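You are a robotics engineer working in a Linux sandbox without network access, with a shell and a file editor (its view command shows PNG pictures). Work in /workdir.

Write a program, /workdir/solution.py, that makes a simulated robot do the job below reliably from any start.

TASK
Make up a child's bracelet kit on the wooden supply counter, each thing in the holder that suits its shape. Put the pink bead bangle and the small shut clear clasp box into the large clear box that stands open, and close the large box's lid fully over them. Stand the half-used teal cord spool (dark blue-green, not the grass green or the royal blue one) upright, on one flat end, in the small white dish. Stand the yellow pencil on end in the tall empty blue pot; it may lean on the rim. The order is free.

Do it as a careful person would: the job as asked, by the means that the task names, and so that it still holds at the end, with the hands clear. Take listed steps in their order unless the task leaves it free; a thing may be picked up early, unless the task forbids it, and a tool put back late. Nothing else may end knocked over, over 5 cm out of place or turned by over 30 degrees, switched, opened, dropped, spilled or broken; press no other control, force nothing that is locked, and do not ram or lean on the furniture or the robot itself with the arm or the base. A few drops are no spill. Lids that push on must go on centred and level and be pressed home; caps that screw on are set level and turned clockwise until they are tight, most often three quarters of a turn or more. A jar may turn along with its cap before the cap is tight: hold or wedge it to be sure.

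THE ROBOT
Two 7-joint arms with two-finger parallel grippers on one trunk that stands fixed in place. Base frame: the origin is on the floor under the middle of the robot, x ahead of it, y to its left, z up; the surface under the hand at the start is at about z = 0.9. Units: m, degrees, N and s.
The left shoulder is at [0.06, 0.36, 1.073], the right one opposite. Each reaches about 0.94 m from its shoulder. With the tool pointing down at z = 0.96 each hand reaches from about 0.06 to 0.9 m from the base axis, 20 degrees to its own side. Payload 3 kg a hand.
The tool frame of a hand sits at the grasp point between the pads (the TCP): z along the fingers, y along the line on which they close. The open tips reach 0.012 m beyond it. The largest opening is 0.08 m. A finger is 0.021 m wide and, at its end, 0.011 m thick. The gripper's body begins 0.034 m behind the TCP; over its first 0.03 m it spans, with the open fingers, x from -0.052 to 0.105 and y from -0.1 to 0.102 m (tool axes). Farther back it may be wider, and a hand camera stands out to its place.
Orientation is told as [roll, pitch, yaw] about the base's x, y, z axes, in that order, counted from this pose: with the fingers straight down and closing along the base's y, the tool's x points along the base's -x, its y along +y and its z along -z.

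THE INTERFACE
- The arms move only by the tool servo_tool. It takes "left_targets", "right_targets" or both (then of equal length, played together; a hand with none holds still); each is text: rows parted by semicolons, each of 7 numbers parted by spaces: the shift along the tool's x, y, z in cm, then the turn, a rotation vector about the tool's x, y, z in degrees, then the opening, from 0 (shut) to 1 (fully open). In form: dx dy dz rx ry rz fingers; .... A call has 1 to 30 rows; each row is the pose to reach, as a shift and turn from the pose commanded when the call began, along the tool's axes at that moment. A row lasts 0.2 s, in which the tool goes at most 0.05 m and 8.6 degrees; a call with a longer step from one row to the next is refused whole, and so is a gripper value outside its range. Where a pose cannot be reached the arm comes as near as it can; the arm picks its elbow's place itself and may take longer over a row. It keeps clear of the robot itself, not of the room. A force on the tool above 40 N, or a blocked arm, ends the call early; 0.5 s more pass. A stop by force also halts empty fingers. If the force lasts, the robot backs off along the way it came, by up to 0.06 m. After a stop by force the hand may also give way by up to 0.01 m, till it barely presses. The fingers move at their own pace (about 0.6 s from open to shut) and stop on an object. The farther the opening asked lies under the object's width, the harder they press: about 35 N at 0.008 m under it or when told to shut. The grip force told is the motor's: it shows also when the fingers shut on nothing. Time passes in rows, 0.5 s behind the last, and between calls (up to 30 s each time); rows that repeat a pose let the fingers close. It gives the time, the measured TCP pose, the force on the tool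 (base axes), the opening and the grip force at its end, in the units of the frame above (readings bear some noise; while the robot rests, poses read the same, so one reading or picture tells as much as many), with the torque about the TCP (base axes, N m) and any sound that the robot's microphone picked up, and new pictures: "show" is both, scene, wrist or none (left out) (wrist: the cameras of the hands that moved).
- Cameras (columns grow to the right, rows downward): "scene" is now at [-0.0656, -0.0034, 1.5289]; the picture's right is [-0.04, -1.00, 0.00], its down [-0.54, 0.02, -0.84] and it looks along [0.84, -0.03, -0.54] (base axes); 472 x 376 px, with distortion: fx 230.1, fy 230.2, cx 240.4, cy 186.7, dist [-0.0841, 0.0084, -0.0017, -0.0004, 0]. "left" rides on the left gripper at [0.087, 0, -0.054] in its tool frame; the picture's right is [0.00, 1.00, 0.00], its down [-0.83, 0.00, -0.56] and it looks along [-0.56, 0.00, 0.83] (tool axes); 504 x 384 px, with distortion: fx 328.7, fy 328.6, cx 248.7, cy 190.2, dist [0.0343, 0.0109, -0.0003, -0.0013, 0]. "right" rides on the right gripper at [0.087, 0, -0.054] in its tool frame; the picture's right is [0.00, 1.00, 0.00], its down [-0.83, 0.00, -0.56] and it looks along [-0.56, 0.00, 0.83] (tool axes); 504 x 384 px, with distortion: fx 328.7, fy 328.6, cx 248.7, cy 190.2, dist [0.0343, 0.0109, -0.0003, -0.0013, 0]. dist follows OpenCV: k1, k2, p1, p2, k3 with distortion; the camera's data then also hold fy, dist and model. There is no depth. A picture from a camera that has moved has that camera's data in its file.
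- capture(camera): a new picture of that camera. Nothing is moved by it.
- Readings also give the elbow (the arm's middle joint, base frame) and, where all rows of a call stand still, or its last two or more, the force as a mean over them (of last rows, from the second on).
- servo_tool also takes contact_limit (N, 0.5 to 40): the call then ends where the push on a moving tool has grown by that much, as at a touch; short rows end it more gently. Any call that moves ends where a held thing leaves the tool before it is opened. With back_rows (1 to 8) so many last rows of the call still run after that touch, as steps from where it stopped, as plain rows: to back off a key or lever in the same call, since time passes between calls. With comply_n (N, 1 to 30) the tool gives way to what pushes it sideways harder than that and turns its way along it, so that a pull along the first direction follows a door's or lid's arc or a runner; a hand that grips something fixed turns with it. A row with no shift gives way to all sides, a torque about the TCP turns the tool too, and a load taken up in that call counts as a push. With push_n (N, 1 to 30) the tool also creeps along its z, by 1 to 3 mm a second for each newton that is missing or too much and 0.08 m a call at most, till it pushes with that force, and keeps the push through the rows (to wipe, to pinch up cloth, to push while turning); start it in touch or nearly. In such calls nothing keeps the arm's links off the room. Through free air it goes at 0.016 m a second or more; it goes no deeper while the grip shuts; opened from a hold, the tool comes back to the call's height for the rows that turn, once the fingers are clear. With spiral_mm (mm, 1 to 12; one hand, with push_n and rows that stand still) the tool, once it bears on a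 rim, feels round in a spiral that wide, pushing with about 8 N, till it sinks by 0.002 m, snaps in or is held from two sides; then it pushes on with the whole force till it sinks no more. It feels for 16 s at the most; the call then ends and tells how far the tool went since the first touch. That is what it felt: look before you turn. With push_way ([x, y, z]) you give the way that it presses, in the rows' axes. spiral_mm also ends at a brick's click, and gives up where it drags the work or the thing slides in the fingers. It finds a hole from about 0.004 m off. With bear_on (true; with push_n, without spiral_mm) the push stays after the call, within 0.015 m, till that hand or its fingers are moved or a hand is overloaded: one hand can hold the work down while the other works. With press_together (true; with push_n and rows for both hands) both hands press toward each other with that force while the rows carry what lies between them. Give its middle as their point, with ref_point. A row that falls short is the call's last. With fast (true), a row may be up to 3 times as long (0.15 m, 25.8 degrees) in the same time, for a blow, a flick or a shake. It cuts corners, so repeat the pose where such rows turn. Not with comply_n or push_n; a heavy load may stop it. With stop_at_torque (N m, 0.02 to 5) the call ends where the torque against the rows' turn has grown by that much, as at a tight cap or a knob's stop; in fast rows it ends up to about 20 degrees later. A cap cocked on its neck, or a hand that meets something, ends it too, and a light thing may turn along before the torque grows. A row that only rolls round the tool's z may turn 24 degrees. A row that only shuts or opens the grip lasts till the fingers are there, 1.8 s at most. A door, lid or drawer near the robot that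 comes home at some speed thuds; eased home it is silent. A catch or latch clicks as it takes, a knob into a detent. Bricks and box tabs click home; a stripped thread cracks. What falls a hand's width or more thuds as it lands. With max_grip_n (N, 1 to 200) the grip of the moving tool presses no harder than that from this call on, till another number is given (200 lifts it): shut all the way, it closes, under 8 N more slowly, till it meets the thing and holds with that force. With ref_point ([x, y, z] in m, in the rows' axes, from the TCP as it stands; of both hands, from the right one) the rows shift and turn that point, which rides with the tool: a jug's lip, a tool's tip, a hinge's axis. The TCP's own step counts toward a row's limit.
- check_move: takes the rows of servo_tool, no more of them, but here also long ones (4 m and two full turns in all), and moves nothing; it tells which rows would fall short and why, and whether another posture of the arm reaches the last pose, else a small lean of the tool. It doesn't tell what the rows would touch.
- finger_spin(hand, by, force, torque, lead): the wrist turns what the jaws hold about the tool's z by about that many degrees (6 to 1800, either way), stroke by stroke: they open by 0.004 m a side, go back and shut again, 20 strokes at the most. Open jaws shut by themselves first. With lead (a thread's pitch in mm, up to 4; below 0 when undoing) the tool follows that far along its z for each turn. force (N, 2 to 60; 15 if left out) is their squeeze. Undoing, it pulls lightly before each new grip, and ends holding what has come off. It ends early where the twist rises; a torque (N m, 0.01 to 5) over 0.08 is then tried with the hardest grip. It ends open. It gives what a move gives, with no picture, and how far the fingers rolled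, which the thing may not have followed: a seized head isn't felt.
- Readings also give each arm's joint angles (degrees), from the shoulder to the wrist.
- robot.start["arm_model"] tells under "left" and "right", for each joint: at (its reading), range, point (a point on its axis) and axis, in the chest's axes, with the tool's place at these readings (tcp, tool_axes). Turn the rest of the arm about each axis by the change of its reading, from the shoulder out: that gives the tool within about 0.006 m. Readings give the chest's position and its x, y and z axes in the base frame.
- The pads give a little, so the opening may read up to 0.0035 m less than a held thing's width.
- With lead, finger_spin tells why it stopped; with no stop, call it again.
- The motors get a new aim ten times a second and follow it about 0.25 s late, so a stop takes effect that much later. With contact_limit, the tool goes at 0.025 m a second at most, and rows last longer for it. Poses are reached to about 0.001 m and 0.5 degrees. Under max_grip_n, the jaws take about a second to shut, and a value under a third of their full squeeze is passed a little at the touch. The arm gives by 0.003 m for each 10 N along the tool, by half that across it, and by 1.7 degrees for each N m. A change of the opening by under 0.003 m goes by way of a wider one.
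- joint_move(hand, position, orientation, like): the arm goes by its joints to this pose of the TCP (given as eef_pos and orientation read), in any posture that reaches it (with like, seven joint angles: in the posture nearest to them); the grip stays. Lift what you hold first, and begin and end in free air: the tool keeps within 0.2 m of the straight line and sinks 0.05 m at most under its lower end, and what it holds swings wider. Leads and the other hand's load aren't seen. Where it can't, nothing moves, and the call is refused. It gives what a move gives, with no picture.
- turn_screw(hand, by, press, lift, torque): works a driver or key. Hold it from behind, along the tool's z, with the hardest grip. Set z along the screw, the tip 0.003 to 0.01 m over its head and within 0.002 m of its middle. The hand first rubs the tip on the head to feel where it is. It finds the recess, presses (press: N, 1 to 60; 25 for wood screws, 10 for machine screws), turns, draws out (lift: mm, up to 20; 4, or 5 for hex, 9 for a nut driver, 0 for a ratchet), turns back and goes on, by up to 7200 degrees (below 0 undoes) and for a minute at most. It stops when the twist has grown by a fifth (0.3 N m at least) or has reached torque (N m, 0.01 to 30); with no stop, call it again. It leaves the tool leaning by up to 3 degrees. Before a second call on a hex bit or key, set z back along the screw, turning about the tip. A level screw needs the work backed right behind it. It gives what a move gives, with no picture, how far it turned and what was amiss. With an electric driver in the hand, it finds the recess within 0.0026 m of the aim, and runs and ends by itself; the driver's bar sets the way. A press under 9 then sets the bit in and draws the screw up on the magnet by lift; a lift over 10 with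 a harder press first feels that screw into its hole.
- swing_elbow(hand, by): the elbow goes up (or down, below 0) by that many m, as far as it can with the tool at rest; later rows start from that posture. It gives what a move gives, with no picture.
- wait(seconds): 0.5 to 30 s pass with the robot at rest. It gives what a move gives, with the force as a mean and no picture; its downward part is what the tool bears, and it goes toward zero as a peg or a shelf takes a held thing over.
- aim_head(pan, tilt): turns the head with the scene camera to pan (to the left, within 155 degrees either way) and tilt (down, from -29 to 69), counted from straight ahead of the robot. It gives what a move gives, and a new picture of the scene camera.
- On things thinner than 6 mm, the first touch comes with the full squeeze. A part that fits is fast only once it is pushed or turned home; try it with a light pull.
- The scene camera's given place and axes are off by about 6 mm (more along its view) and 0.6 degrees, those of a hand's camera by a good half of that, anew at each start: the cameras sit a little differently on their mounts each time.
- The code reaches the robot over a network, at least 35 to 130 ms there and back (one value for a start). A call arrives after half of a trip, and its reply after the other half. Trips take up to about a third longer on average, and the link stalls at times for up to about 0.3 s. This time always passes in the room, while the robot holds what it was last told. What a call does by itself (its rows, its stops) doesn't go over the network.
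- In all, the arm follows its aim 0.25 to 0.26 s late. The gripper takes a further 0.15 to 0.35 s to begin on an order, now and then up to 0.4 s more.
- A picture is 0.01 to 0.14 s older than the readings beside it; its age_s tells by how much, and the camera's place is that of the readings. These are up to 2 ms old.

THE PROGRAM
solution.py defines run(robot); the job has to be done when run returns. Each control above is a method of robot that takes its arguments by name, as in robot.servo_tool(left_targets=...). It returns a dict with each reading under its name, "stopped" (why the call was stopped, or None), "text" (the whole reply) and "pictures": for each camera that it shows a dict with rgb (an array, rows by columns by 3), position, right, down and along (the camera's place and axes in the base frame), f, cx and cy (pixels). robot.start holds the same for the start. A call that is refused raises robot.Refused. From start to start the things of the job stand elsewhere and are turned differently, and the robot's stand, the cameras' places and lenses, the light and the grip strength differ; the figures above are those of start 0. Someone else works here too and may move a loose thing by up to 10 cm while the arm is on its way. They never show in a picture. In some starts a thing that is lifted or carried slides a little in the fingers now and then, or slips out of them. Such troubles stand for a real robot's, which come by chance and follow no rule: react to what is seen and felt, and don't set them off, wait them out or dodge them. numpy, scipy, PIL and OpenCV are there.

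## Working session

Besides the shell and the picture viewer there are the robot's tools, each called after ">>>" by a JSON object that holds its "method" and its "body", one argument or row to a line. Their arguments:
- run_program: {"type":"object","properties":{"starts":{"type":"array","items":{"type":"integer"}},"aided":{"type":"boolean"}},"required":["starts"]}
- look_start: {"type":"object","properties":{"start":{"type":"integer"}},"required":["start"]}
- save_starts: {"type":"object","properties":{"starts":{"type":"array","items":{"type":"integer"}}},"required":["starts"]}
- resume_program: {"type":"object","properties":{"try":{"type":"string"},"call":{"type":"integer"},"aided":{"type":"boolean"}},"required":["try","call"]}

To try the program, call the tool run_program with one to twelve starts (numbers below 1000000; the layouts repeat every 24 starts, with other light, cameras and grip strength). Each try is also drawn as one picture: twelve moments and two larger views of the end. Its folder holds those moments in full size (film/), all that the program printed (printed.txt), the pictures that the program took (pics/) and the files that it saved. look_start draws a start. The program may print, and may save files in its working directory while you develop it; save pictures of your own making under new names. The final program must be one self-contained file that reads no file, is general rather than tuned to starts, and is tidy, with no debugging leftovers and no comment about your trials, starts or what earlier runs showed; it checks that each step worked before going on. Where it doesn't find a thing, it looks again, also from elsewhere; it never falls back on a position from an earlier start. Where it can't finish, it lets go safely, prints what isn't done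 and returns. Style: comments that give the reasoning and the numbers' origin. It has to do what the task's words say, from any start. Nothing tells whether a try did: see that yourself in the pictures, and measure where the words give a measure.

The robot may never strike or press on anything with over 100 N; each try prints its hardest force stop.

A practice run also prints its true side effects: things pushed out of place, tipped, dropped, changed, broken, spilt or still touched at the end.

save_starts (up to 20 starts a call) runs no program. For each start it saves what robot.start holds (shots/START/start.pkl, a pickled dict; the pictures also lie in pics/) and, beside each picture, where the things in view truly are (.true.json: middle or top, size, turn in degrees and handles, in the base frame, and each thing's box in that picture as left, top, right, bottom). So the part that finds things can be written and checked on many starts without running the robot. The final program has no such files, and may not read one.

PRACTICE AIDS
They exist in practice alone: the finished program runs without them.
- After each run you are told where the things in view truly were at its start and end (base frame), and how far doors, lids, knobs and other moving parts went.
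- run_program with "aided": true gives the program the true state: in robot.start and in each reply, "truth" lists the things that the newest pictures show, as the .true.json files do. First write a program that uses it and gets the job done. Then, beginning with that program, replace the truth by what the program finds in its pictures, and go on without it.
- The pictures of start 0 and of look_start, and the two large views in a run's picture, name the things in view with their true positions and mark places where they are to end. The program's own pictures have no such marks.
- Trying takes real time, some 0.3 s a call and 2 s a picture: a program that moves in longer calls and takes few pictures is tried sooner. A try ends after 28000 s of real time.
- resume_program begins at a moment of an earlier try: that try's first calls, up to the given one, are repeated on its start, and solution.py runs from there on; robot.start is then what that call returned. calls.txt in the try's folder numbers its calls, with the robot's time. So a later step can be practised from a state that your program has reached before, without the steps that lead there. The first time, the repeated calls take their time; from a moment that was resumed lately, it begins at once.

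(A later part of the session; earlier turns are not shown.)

```bash
cd /workdir; ls -la . src dev runs; cat dev/build.sh; cat src/1_head.py; cat src/3_arm.py
```

```text
.:
total 76
drwxr-xr-x  8 agent agent  4096 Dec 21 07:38 .
drwxr-xr-x 22 root  root   4096 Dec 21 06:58 ..
drwxr-xr-x  3 agent agent  4096 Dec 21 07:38 dev
drwxr-xr-x  2 agent agent  4096 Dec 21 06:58 pics
drwxr-xr-x  8 agent agent  4096 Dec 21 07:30 runs
drwxr-xr-x 26 agent agent  4096 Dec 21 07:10 shots
-rw-r--r--  1 agent agent 41440 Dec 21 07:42 solution.py
drwxr-xr-x  2 agent agent  4096 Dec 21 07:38 src
drwxr-xr-x  3 agent agent  4096 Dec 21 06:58 start0

dev:
total 7892
drwxr-xr-x 3 agent agent    4096 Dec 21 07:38 .
drwxr-xr-x 8 agent agent    4096 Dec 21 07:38 ..
drwxr-xr-x 2 agent agent    4096 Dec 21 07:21 __pycache__
-rw-r--r-- 1 agent agent    1664 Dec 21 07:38 aided_sight.py
-rw-r--r-- 1 agent agent    2005 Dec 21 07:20 base.py
-rw-r--r-- 1 agent agent     195 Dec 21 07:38 build.sh
-rw-r--r-- 1 agent agent     353 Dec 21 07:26 cam.py
-rw-r--r-- 1 agent agent 1033611 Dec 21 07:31 g.png
-rw-r--r-- 1 agent agent     717 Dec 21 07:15 grid.py
-rw-r--r-- 1 agent agent 3495862 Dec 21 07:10 m0.png
-rw-r--r-- 1 agent agent 3499312 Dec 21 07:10 m1.png
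-rw-r--r-- 1 agent agent     463 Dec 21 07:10 mont.py
-rw-r--r-- 1 agent agent    1925 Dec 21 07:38 offplan.py
-rw-r--r-- 1 agent agent    1023 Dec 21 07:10 tab.py

runs:
total 32
drwxr-xr-x 8 agent agent 4096 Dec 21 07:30 .
drwxr-xr-x 8 agent agent 4096 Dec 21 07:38 ..
drwxr-xr-x 3 agent agent 4096 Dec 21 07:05 002_start1
drwxr-xr-x 4 agent agent 4096 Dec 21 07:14 004_start0
drwxr-xr-x 4 agent agent 4096 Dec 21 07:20 005_start0
drwxr-xr-x 4 agent agent 4096 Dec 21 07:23 006_start0
drwxr-xr-x 4 agent agent 4096 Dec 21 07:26 007_start9
drwxr-xr-x 4 agent agent 4096 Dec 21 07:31 008_start9

src:
total 56
drwxr-xr-x 2 agent agent  4096 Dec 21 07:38 .
drwxr-xr-x 8 agent agent  4096 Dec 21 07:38 ..
-rw-r--r-- 1 agent agent  5036 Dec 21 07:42 1_head.py
-rw-r--r-- 1 agent agent  9555 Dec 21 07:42 3_arm.py
-rw-r--r-- 1 agent agent 10321 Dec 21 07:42 4_plan.py
-rw-r--r-- 1 agent agent 14864 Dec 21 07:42 5_job.py
cd /workdir
if [ "$1" = aided ]; then cat src/1_head.py dev/aided_sight.py src/3_arm.py src/4_plan.py src/5_job.py > solution.py; fi
python3 -c "import ast;ast.parse(open('solution.py').read())"
"""Make up the bracelet kit: clasp box and bangle into the large box, lid shut, spool
into the dish, pencil into the pot.

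Things are found by fitting their known shapes to the pictures of the hand cameras.
Each move is chosen from many candidates by the arm's reach and by its distance from
all that stands on the counter.  A thing is looked at again right before it is gripped,
a holder right before it is filled, and each result once the hand has let go.

Units: m, degrees, N.  A "spot" is (x, y, yaw) of a thing.  A "pose" of a hand is
(x, y, z, yaw, lean about x, lean about y); its yaw is not wrapped, so that a blend of
two poses turns the wrist the way that its last joint allows.
"""
import itertools
from collections import namedtuple

import cv2
import numpy as np
from scipy.spatial.transform import Rotation

# ------------------------------------------------------------------ sizes and geometry

TABLE = 0.9                               # the counter's top; each grip feels for it too

# The things, measured from pictures at known distances.
BOX = np.array([0.150, 0.111, 0.036])     # large box; its hinge runs along the +y rim
BOX_FLOOR, BOX_INNER = 0.002, 0.0535       # its floor; from its middle to the long walls
LID_OPEN = 100.0                          # where a lid left standing open is looked for first
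CLASP = np.array([0.068, 0.045, 0.015])   # the shut clasp box
RING_R, BEAD = 0.029, 0.008               # bangle: circle through the beads, bead's width
SPOOL_R, SPOOL_H = 0.0245, 0.046
DISH_R, DISH_H, DISH_FLOOR = 0.0415, 0.033, 0.004
PENCIL_L, PENCIL_D = 0.172, 0.008
POT_R, POT_FOOT_R, POT_H = 0.059, 0.046, 0.109

# Where the middle of each loose thing lies over its support, and its half sizes.
HALF = {"clasp": CLASP / 2,
        "bangle": np.array([RING_R + BEAD / 2, RING_R + BEAD / 2, BEAD / 2]),
        "spool": np.array([SPOOL_R, SPOOL_R, SPOOL_H / 2]),
        "pencil": np.array([PENCIL_L, PENCIL_D, PENCIL_D]) / 2}
ROUND = ("bangle", "spool")
HOLDER = {"clasp": "box", "bangle": "box", "spool": "dish", "pencil": "pot"}

# The hand, from its data sheet.
OPENING, TIP, FINGER_HALF = 0.08, 0.012, 0.0105
DOWN = np.diag([-1.0, 1.0, -1.0])         # the tool's axes at orientation zero
UP = np.array([0.0, 0.0, 1.0])


def rot(x=0.0, y=0.0, z=0.0):
    """The rotation matrix of a rotation vector in degrees."""
    return cv2.Rodrigues(np.radians([float(x), float(y), float(z)]))[0]


def rotvec(matrix):
    """The rotation vector of a matrix, by way of its quaternion (sound near half turns too)."""
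    return Rotation.from_matrix(matrix).as_rotvec(degrees=True)


def unit(v):
    return v / (np.linalg.norm(v) + 1e-12)


def wrap(angle, period=360.0):
    return (angle + period / 2) % period - period / 2


def axes(pose):
    """The tool's axes at a pose, as columns."""
    return rot(pose[4], pose[5]) @ rot(z=pose[3]) @ DOWN


def pose_of(point, tool, near_yaw):
    """The pose with this grasp point and these axes whose yaw is nearest to near_yaw."""
    z = tool[:, 2]
    lean = unit(np.array([z[1], -z[0]])) * np.degrees(np.arccos(np.clip(-z[2], -1, 1)))
    turn = rot(*lean).T @ tool @ DOWN
    yaw = np.degrees(np.arctan2(turn[1, 0], turn[0, 0]))
    return np.array([*point, near_yaw + wrap(yaw - near_yaw), *lean])


def shifted(pose, by):
    return np.concatenate([pose[:3] + by, pose[3:]])


def backed(pose, by):
    """The pose drawn back along the fingers."""
    return shifted(pose, -by * axes(pose)[:, 2])


def blend(a, b, step, turn):
    """Poses from behind a up to b, at most step and turn apart."""
    d = b - a
    n = int(np.ceil(max(np.linalg.norm(d[:3]) / step, (abs(d[3]) + np.hypot(*d[4:])) / turn, 1)))
    return [a + d * i / n for i in range(1, n + 1)]


def at_spot(spot, points):
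    """Points of a thing's own frame (origin on the counter) in the base frame."""
    return np.asarray(points, float) @ rot(z=spot[2]).T + [spot[0], spot[1], TABLE]


def seen_from(spot, xy):
    """A place on the counter in the frame of a thing."""
    return rot(z=-spot[2])[:2, :2] @ (np.asarray(xy[:2]) - spot[:2])


def following(pose, old, new):
    """A pose that was made for a thing at one spot, moved along with it to another."""
    turn = rot(z=wrap(new[2] - old[2]))
    point = turn @ (pose[:3] - [old[0], old[1], 0]) + [new[0], new[1], 0]
    return pose_of(point, turn @ axes(pose), pose[3])


def circle(radius, z, count, centre=(0.0, 0.0), stretch=1.0):
    a = np.linspace(0, 2 * np.pi, count, endpoint=False)
    return np.column_stack([centre[0] + radius * np.cos(a),
                            centre[1] + stretch * radius * np.sin(a), np.full(count, z)])


def line(a, b, count):
    return np.linspace(np.asarray(a, float), np.asarray(b, float), count)


def on_lid(x, radius, angle, above=0.0):
    """A point of the large lid, that far from the hinge, in the box's frame."""
    c, s = np.cos(np.radians(angle)), np.sin(np.radians(angle))
    return np.array([x, BOX[1] / 2 - radius * c + above * s, BOX[2] + radius * s + above * c])


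# ------------------------------------------------------------------------------ the arm

# How a thing sits in the hand: its middle and its axes in the tool's frame.
Hold = namedtuple("Hold", "name point axes")


def hand_boxes(width):
    """The hand as boxes (low corner, high corner) in the tool's frame, the fingers first.

    Measured on side views: a finger is 12 mm thick over its pad and 26 mm at its root.
    """
    tip, root = width / 2 + 0.012, width / 2 + 0.026
    return np.array([[[-0.0105, -tip, -0.010], [0.0105, tip, TIP]],
                     [[-0.012, -root, -0.034], [0.012, root, -0.014]],
                     [[-0.024, -0.104, -0.125], [0.024, 0.104, -0.034]],     # body
                     [[-0.053, -0.020, -0.085], [0.0, 0.020, -0.042]],       # block on its back
                     [[0.0, -0.016, -0.100], [0.112, 0.016, -0.042]],        # camera and stalk
                     [[-0.040, -0.095, -0.160], [0.040, 0.095, -0.112]]])    # wrist's buttons


def corners(box):
    return np.array(list(itertools.product(*np.asarray(box).T)))


class Arm:
    """One arm: a rough model to rank poses by, and the calls that move it."""

    def __init__(self, robot, side):
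        self.robot, self.side = robot, side
        model = robot.start["arm_model"][side]
        joints, tcp = np.array(model["point"]), np.array(model["tcp"])
        along = np.array(model["tool_axes"])[2]
        self.shoulder = joints[0] + robot.start["chest position"]
        self.upper = np.linalg.norm(joints[3] - joints[0])
        self.fore = np.linalg.norm(joints[5] - joints[3])
        self.length = (tcp - joints[5]) @ along
        self.offset = np.linalg.norm(tcp - joints[5] - self.length * along)
        # The last joint's range, as the hand's yaw counted from the arm's own heading.
        self.twists = sorted(-np.sign(np.dot(model["axis"][6], along)) * np.array(model["range"][6]))
        self.reading = robot.start
        self.aim = self.measured(0.0)            # the commanded pose, which rows count from
        self.opening = self.width
        self.hold = None

    # ---- model

    def heading(self, point):
        return np.degrees(np.arctan2(point[1] - self.shoulder[1], point[0] - self.shoulder[0]))

    def poses(self, point, tool):
        """The poses for this place of the tool: near the wrist's stops there are two."""
        pose = pose_of(point, tool, self.heading(point) + np.mean(self.twists))
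        twist = pose[3] - self.heading(point)
        turns = [t for t in (0, 360, -360) if self.twists[0] - 30 < twist + t < self.twists[1] + 30]
        return [pose + [0, 0, 0, t, 0, 0] for t in turns]

    def skeleton(self, pose):
        """With the elbow up: the wrist's two joints, the elbow, the forearm's axis, spare reach."""
        z = axes(pose)[:, 2]
        head = pose[:3] - self.length * z
        forearm = unit(head - self.shoulder)
        for _ in range(2):
            wrist = head - self.offset * unit(forearm - (forearm @ z) * z)
            span = np.linalg.norm(wrist - self.shoulder)
            out = (wrist - self.shoulder) / span
            up = unit(UP - out[2] * out)
            a = (span ** 2 + self.upper ** 2 - self.fore ** 2) / (2 * span)
            elbow = self.shoulder + a * out + np.sqrt(max(self.upper ** 2 - a * a, 0)) * up
            # The elbow sits off the forearm's axis, which so points 12 degrees lower.
            chord = unit(wrist - elbow)
            forearm = unit(chord - 0.21 * unit(up - (up @ chord) * chord))
        return head, wrist, elbow, forearm, self.upper + self.fore - span

    def strain(self, pose):
        """0 for an easy pose, more near the arm's limits, infinite beyond them."""
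        head, wrist, _, forearm, spare = self.skeleton(pose)
        tool, out = axes(pose), head - wrist
        twist = np.degrees(np.arctan2(-out @ tool[:, 1], -out @ tool[:, 0]))
        rough = pose[3] - self.heading(pose)
        twist = rough + wrap(twist - rough)
        over = max(self.twists[0] - twist, twist - self.twists[1])
        bend = np.degrees(np.arccos(np.clip(forearm @ tool[:, 2], -1, 1)))
        # A swing of the elbow makes up for some 25 degrees beyond the last joint's stop;
        # a wrist that is nearly straight would have to flip.
        if not 0.003 < spare < 0.45 or over > 25 or bend < 15:
            return np.inf
        return 2 * max(0, 1 - spare / 0.04) ** 2 + max(0, over + 15) / 15 + max(0, 40 - bend) / 25

    def clearance(self, pose, cloud, width, hold=None, fingers=True):
        """The least distance of hand, wrist, forearm and held thing from a cloud of points.

        The counter counts for all but the fingers and the held thing, which have to touch it.
        """
        tool, boxes = axes(pose), hand_boxes(width)
        middle, half = boxes.mean(1), (boxes[:, 1] - boxes[:, 0]) / 2
        least = (pose[2] + middle[2:] @ tool[2] - half[2:] @ np.abs(tool[2])).min() - TABLE
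        local = (cloud - pose[:3]) @ tool
        local = local[np.einsum("ij,ij->i", local, local) < 0.25 ** 2]
        if len(local):
            first = 0 if fingers else 2
            gaps = np.maximum(np.abs(local[:, None] - middle[first:]) - half[first:], 0)
            least = min(least, np.sqrt(np.einsum("ijk,ijk->ij", gaps, gaps).min()))
            if hold:
                offsets = np.abs((local - hold.point) @ hold.axes)
                if hold.name in ROUND:
                    offsets[:, 0], offsets[:, 1] = np.hypot(offsets[:, 0], offsets[:, 1]), 0
                gaps = np.maximum(offsets - HALF[hold.name], 0)
                least = min(least, np.sqrt(np.einsum("ij,ij->i", gaps, gaps).min()))
        # The links as round bars; the forearm carries its wrist by a blade on its inner side.
        head, wrist, elbow, forearm, _ = self.skeleton(pose)
        side = np.copysign(0.075, -self.shoulder[1]) * unit(np.cross(forearm, tool[:, 2]))
        bars = [(pose[:3] - 0.15 * tool[:, 2], pose[:3] - 0.25 * tool[:, 2], 0.048),
                (head, wrist, 0.056), (wrist, elbow, 0.06),
                (wrist + side, wrist + side - 0.2 * forearm, 0.05)]
        tall = cloud[cloud[:, 2] > min(wrist[2], bars[0][0][2]) - 0.11]
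        for a, b, radius in bars:
            least = min(least, min(a[2], b[2]) - radius - TABLE)
            if len(tall):
                d = tall - a
                d = d - np.clip(d @ (b - a) / ((b - a) @ (b - a)), 0, 1)[:, None] * (b - a)
                least = min(least, np.sqrt(np.einsum("ij,ij->i", d, d).min()) - radius)
        return least

    # ---- readings and moves

    @property
    def width(self):
        return self.reading[self.side + "_grip_width"]

    def measured(self, near_yaw=None):
        tool = Rotation.from_euler("xyz", self.reading[self.side + "_orientation"], degrees=True)
        return pose_of(self.reading[self.side + "_eef_pos"], tool.as_matrix() @ DOWN,
                       self.aim[3] if near_yaw is None else near_yaw)

    def rows(self, poses):
        """The targets' text for these poses, counted from the commanded one."""
        tool, grip = axes(self.aim), np.clip(self.opening / OPENING, 0, 1)
        rows = [[*(100 * (p[:3] - self.aim[:3]) @ tool), *rotvec(tool.T @ axes(p)), grip] for p in poses]
        return {self.side + "_targets": "; ".join(" ".join(f"{v:.3f}" for v in row) for row in rows)}

    def reaches(self, poses):
        """Whether the robot's own check lets the arm run through these poses."""
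        rows = [p for a, b in zip([self.aim] + poses, poses) for p in blend(a, b, 0.5, 60)]
        if len(rows) > 30:
            rows = [rows[i] for i in np.linspace(0, len(rows) - 1, 30).round().astype(int)]
        return "every row is in reach" in self.robot.check_move(**self.rows(rows))["text"]

    def move(self, poses, opening=None, step=0.03, rest=1, **options):
        """Runs through the poses; tells whether it got to the last one.

        The arm follows 0.25 s late, so each pose is given twice, lest the corner be cut.
        """
        if opening is not None:
            self.opening = opening
        rows = []
        for a, b in zip([self.aim] + poses, poses):
            rows += blend(a, b, step, 7.5) + [b]
        rows = rows[:-1] + rows[-1:] * rest
        calls = int(np.ceil(len(rows) / 30))
        for part in np.array_split(np.array(rows), calls):
            self.reading = self.robot.servo_tool(**self.rows(part), **options)
            cut_short = self.reading["stopped"] or "out of reach" in self.reading["text"]
            if cut_short:
                passed = np.vstack([self.aim, part])
                misses = [np.linalg.norm(((self.measured(p[3]) - p) * [1, 1, 1, .002, .002, .002]))
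                          for p in passed]
                self.aim = self.measured(passed[int(np.argmin(misses))][3])
                return False
            # Readings scatter by 1 mm round the commanded pose: going half the way to
            # them keeps our count of it from drifting, without taking on their noise.
            self.aim = (part[-1] + self.measured(part[-1][3])) / 2
        return True

    def feel(self, pose, force=3.0):
        """Creeps toward a pose; tells whether it met something on the way."""
        self.move([pose], step=0.003, rest=0, contact_limit=force)
        return bool(self.reading["stopped"])

    def set_fingers(self, opening, **options):
        """Opens or shuts in place; under a force limit the jaws need up to 1.4 s."""
        self.move([self.aim], opening, rest=7 if options else 3, **options)
```

```bash
cd /workdir; cat src/4_plan.py; cat dev/aided_sight.py; cat dev/offplan.py
```

```text
# ----------------------------------------------------------------- what is in the way

def tube(foot, top, height, base=0.0, centre=(0.0, 0.0), stretch=1.0):
    """Points about 1 cm apart on the wall of a round thing."""
    shares = np.linspace(0, 1, int(height / 0.014) + 2)
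    count = int(2 * np.pi * max(foot, top) * max(stretch, 1) / 0.011) + 4
    return np.vstack([circle(foot + s * (top - foot), base + s * height, count, centre, stretch)
                      for s in shares])


def plate(a, b, c):
    """Points about 1 cm apart on the rectangle with corners a, b (next to a) and c (next to a)."""
    a, b, c = (np.asarray(v, float) for v in (a, b, c))
    u, v = (np.linspace(0, 1, int(np.linalg.norm(e - a) / 0.011) + 2) for e in (b, c))
    return (a + u[:, None, None] * (b - a) + v[None, :, None] * (c - a)).reshape(-1, 3)


def lid_points(angle):
    x = BOX[0] / 2
    # The catch's tab stands out 1 cm from the inner side of the free edge.
    tab = line(on_lid(-0.015, BOX[1], angle, -0.01), on_lid(0.015, BOX[1], angle, -0.01), 4)
    return np.vstack([plate(on_lid(-x, 0, angle, 0.002), on_lid(x, 0, angle, 0.002),
                            on_lid(-x, BOX[1], angle, 0.002)), tab])


def box_walls():
    x, y, z = BOX * [0.5, 0.5, 1]
    ends = [(-x, -y), (x, -y), (x, y), (-x, y)]
    return np.vstack([plate((*a, z), (*b, z), (*a, 0.008)) for a, b in zip(ends, ends[1:] + ends)])


def top_face(half):
    return plate(half * [-1, -1, 2], half * [1, -1, 2], half * [-1, 1, 2])


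# Each thing as points in its own frame.  The lamp's shade hangs 0.175 m before its foot.
BODIES = {
    "box": box_walls(),
    "clasp": top_face(HALF["clasp"]),
    "bangle": circle(RING_R + 0.003, BEAD, 20),
    "spool": tube(SPOOL_R, SPOOL_R, SPOOL_H),
    "dish": tube(0.033, DISH_R, DISH_H),
    "pencil": top_face(HALF["pencil"]),
    "pot": tube(POT_FOOT_R, POT_R, POT_H),
    "jar": np.vstack([tube(0.038, 0.038, 0.102), circle(0.02, 0.102, 10)]),
    "bottle": np.vstack([tube(0.032, 0.032, 0.16, stretch=1.8), tube(0.022, 0.022, 0.11, 0.16, stretch=2.7)]),
    "lamp": np.vstack([tube(0.078, 0.07, 0.022), line((0, 0, 0.02), (0.05, 0, 0.28), 20),
                       line((0.05, 0, 0.28), (-0.12, 0, 0.42), 15), tube(0.075, 0.04, 0.16, 0.3, (-0.175, 0))]),
}

HEIGHTS = TABLE + np.array([0.0, 0.09, 0.125, 0.16, 0.2, 0.24, 0.29, 0.35])


def find_route(arm, start, end, cloud, width, hold=None):
    """The lowest clear way between two poses, as a list of poses, or None.

    Low ways come first, so that a thing which slips has not far to fall.  Besides rising,
    a way may draw back toward the robot, which gives reach and leads round tall things.
    """
    def gap(pose):
        return arm.clearance(pose, cloud, width, hold)

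    # 2.5 cm covers the errors of sight and of following; close by the ends less has to do.
    ends = [(p, gap(p) - 0.003) for p in (start, end)]

    def is_clear(pose):
        need = min(0.025, *(g + 0.15 * np.linalg.norm((pose - p) * [1, 1, 1, .002, .002, .002])
                            for p, g in ends))
        near_start = np.linalg.norm(pose[:3] - start[:3]) < 0.03
        return (near_start or np.isfinite(arm.strain(pose))) and gap(pose) >= need

    def via(pose, height, back):
        return np.array([max(pose[0] - back, min(pose[0], 0.55)), pose[1], max(pose[2], height), *pose[3:]])

    tried = {}

    def leg_is_clear(a, b):
        key = (a.tobytes(), b.tobytes())
        if key not in tried:
            tried[key] = all(is_clear(p) for p in blend(a, b, 0.025, 12))
        return tried[key]

    ways = itertools.product(HEIGHTS, (0.0, 0.07, 0.15, 0.26), (False, True), (False, True))
    for height, back, rise_first, sink_last in sorted(ways, key=lambda w: w[0] + 0.4 * w[1]):
        way = [start]
        for pose in ([via(start, height, 0)] * rise_first + [via(start, height, back), via(end, height, back)]
                     + [via(end, height, 0)] * sink_last + [end]):
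            if np.abs(pose - way[-1]).max() > 1e-6:
                way.append(pose)
        if all(leg_is_clear(a, b) for a, b in zip(way, way[1:])):
            return way[1:] or [end]
    return None


def cheapest(options, cloud, width, count):
    """The best of (cost, arm, poses, extra), by that cost, the arm's strain and the room left."""
    ranked = [(cost + max(arm.strain(p) for p in poses), arm, poses, extra)
              for cost, arm, poses, extra in options]
    best = []
    for cost, arm, poses, extra in sorted(ranked, key=lambda o: o[0]):
        if not np.isfinite(cost) or (len(best) == count and cost >= best[-1][0]):
            break
        gap = min(arm.clearance(p, cloud, width) for p in poses)
        if gap >= 0.004:                 # sight is good to some 3 mm from close by
            best.append((cost + 4 * max(0, 1 - gap / 0.025) ** 2, arm, poses, extra))
            best = sorted(best, key=lambda o: o[0])[:count]
    return best


# -------------------------------------------------------------------- grips and goals

# The thing's width between the pads, the opening to come down with, and the squeeze.
Grip = namedtuple("Grip", "cost point tool hold width opening force")
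# Where a thing's middle and axes are to be, and how high over that the hand comes in.
Goal = namedtuple("Goal", "cost point axes lift")


def pitched(yaw, pitch):
    """Tool axes with level pads; a pitch above 0 lowers the camera's side of the hand."""
    return rot(z=yaw) @ rot(y=-pitch) @ DOWN


def tip_height(pitch):
    """How high the grasp point is when a corner of the fingertips is 1 mm over the counter."""
    a = np.radians(abs(pitch))
    return TIP * np.cos(a) + FINGER_HALF * np.sin(a) + 0.001


def grip_on(name, frame, cost, point, yaw, pitch, width, opening, force, lying=np.eye(3)):
    """A grip given in a frame that stands on the counter under the thing's middle."""
    tool = pitched(yaw, pitch)
    middle = UP * (np.abs(lying[2]) @ HALF[name])
    hold = Hold(name, (middle - point) @ tool, tool.T @ lying)
    return Grip(cost + abs(pitch) / 30, at_spot(frame, point), rot(z=frame[2]) @ tool, hold,
                width, opening, force)


def grips_for(name, spot):
    """All the ways to take hold of a thing that lies at this spot."""
    yaws = range(0, 360, 15)
    if name == "clasp":
        # Across its width; only where that fails across its length, which leaves 6 mm a side.
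        # 15 N hold it and do not spring its lid.
        for yaw, pitch, slide in itertools.product((0, 180), (0, 8, -8, 16, -16, 26, -26, -36), (0, 0.012, -0.012)):
            point = np.array([slide, 0, tip_height(pitch)])
            yield grip_on(name, spot, 40 * abs(slide), point, yaw, pitch, CLASP[1], 0.068, 15)
            if not slide:
                yield grip_on(name, spot, 1.0, point, yaw + 90, pitch, CLASP[0], OPENING, 15)
    elif name == "bangle":
        # One finger inside the ring and one outside: so it can be laid close to a wall.
        for yaw, pitch, side in itertools.product(yaws, (0, 10, -10, 22, -22, -34), (1, -1)):
            point = np.array([0, side * RING_R, tip_height(pitch)])
            yield grip_on(name, (*spot[:2], yaw), 0, point, 0, pitch, BEAD, 0.036, 20)
    elif name == "spool":
        # By its upper flange, so that the fingers stay over the rim of the dish.
        for yaw, pitch in itertools.product(yaws, (0, 12, -12, 22, -22, -32, -42)):
            point = np.array([0, 0, SPOOL_H - 0.004])
            yield grip_on(name, (*spot[:2], yaw), 0, point, 0, pitch, 2 * SPOOL_R, OPENING, 20)
    else:
        # Near the end that will be on top, the fingers slanting toward the other one: the
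        # hand then stays over the pot's rim and need not be laid flat.  The frame's x points
        # to the end that will go down.
        for end, back, slant, yaw in itertools.product((0, 180), (0.06, 0.045), (0, 12, 24), (0, 180)):
            point = np.array([-back, 0, tip_height(slant)])
            yield grip_on(name, (*spot[:2], spot[2] + end), (24 - 2 * slant) / 30 + 20 * (0.06 - back) + 0.8,
                          point, yaw, slant if yaw == 0 else -slant, PENCIL_D, 0.036, 25)


def goals_for(hold, spot, free_end):
    """Where the held thing may be set down in its holder, which stands at this spot."""
    turn = rot(z=spot[2])
    if hold.name in ("clasp", "bangle"):
        # The hand's long body has to run along the hinge, the camera away from the lid, and the
        # fingers' thick roots need 3 cm to the end walls: so both grasp points lie near the
        # middle, a little to the front.  A thing may land slightly tipped; it then settles.
        for flip, skew, tip in itertools.product((90, -90), (0, 7, -7, 14, -14, 21, -21), (0, 4, -4, 8, -8, 12, -12)):
            lying = rot(x=tip) @ rot(z=flip + skew)
            tool = lying @ hold.axes.T
            if tool[1, 0] > -0.7 or (hold.name == "bangle" and (tool @ hold.point)[0] * free_end < 0):
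                continue
            x = -0.008 * free_end if hold.name == "clasp" else 0.031 * free_end
            depth = HALF[hold.name][0] if hold.name in ROUND else np.abs(lying[1]) @ HALF[hold.name]
            for spare, fall, more in ((0.010, 0.0, 0.0), (0.006, 0.0, 0.3), (0.006, 0.01, 1.5), (0.014, 0.01, 1.5)):
                z = BOX_FLOOR + fall + np.abs(lying[2]) @ HALF[hold.name]
                yield Goal(abs(skew) / 14 + abs(tip) / 10 + more, at_spot(spot, [x, depth + spare - BOX_INNER, z]),
                           turn @ lying, 0.055 - fall)
    elif hold.name == "spool":
        point = at_spot(spot, [0, 0, DISH_FLOOR + SPOOL_H / 2])
        for yaw in range(0, 360, 12):
            yield Goal(0, point, rot(z=yaw), 0.075)
    else:
        # Leaning 15 degrees toward the nearest piece of the rim and 7 mm short of it: let go,
        # it only nods onto the rim, and stands too steep for its foot to slide away.
        for toward, spin in itertools.product(range(0, 360, 45), range(0, 360, 20)):
            standing = rot(z=toward) @ rot(y=15) @ rot(z=spin) @ rot(y=90)
            foot = at_spot((*spot[:2], toward), [0.018, 0, 0.004])
            slant = np.degrees(np.arccos(-(standing @ hold.axes.T)[2, 2]))
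            if slant < 85:
                yield Goal(slant / 60, foot - standing[:, 0] * PENCIL_L / 2, standing, POT_H + 0.02)


import pickle, time
np.set_printoptions(precision=3, suppress=True, linewidth=200)
def log(*a): print(*a)
TN={'box':'card box','clasp':'clasp box','bangle':'bead bangle','spool':'half-used cord spool','dish':'sorting dish','pencil':'pencil','pot':'spare tool pot'}
class Sight:
    def __init__(s,robot):
        s.robot=robot; s.at={}; s.lid=100; s.T={}; s.n=0; s.upd(robot.start)
    def upd(s,o):
        for t in o['truth']: s.T[t['name']]=t
    def take(s,arm):
        o=s.robot.capture(camera=arm.side); s.upd(o)
        pickle.dump(dict(pic=o['pictures'][arm.side],pose=arm.measured(),width=arm.width,hold=arm.hold and tuple(arm.hold),side=arm.side,T=dict(s.T),now=[t['name'] for t in o['truth']],tag=getattr(s,'tag','survey')),open('v%02d.pkl'%s.n,'wb')); s.n+=1
    def set(s,n):
        if n in TN:
            t=s.T[TN[n]]; old=s.at.get(n)
            s.at[n]=np.array([*t['centre'][:2],t['yaw'] if n in('box','clasp','pencil') else 0])
            if old is not None and np.hypot(*(old-s.at[n])[:2])>0.004: log('  moved',n,old,s.at[n],t['tilt'],t['foot_top_z'])
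            if n=='box': s.lid=s.T['card box lid']['now']
    def look(s,arm,names):
        s.tag=names; s.take(arm); s.tag='survey'
        for n in names: s.set(n)
        return True
    def find(s,views,names):
        for n in names: s.set(n)
        b=np.array(s.T['spray bottle']['centre'][:2]); s.off=b-[0.82,-0.34]
        s.at['bottle']=np.array([*b,10]); s.at['jar']=np.array([*(s.off+[0.8,0.21]),0]); s.at['lamp']=np.array([*(s.off+[0.87,-0.71]),0])
        return True
    def is_bare(s,x,y,r):
        x,y=x-s.off[0],y-s.off[1]
        return x>0.41+r and -0.47+r<y<0.36-r
import sys,pickle,json,time,numpy as np
sys.path.insert(0,'/workdir'); import solution as S
np.set_printoptions(precision=2,suppress=True,linewidth=200)
TN={'box':'card box','clasp':'clasp box','bangle':'bead bangle','spool':'half-used cord spool','dish':'sorting dish','pencil':'pencil','pot':'spare tool pot'}
OFF={0:(0,0),1:(.05,0),2:(0,-.05),3:(.05,0),4:(0,0),5:(.05,.05),6:(.05,0),7:(0,0),8:(.05,0),9:(.1,0),10:(.05,0),11:(.1,0),12:(0,0),13:(.05,0),14:(.05,0),15:(.1,0),16:(.1,0),17:(0,.05),18:(.05,.05),19:(.05,-.05),20:(0,.05),21:(.05,0),22:(0,0),23:(.05,-.05)}
class R: pass
S.Arm.reaches=lambda s,p:True
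S.Job.use=lambda s,a:None
S.log=lambda *a:print('   ',*a)
def job(s):
    r=R(); r.start=pickle.load(open(f'/workdir/shots/{s}/start.pkl','rb')); th={}
    for c in ['scene','left','right']:
        for t in json.load(open(f'/workdir/shots/{s}/pics/000_{c}.true.json'))['things']: th[t['name']]=t
    r.start['truth']=list(th.values())
    j=S.Job(r); off=np.array(OFF[s])
    for n,t in TN.items(): j.at[n]=np.array([*th[t]['centre'][:2],th[t]['yaw'] if n in('box','clasp','pencil') else 0])
    j.at['bottle']=np.array([*(off+[.82,-.34]),10]); j.at['jar']=np.array([*(off+[0.8,0.21]),0]); j.at['lamp']=np.array([*(off+[0.87,-0.71]),0])
    j.sight.off=off; j.sight.lid=100
    j.sight.is_bare=lambda x,y,r: x-off[0]>0.41+r and -0.47+r<y-off[1]<0.36-r
    for a in j.arms: a.aim=np.array([0.42,np.copysign(.3,a.shoulder[1]),1.25,0,0,0])
    return j
if __name__=='__main__':
  for s in map(int,sys.argv[1:]):
    j=job(s); print(s)
    for n in ('clasp','bangle','spool','pencil'):
        t=time.time(); p=j.plan(n,False) or j.plan(n,True)
        if not p: print('    NO PLAN',n)
        if time.time()-t>4: print('     t=%.1f'%(time.time()-t))
        h=j.at[S.HOLDER[n]]
        j.at[n]=np.array([*S.at_spot(h,[{'clasp':.045,'bangle':-.03}.get(n,0),0,0])[:2],h[2]+90])
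        if n=='bangle': j.sight.lid=0
```

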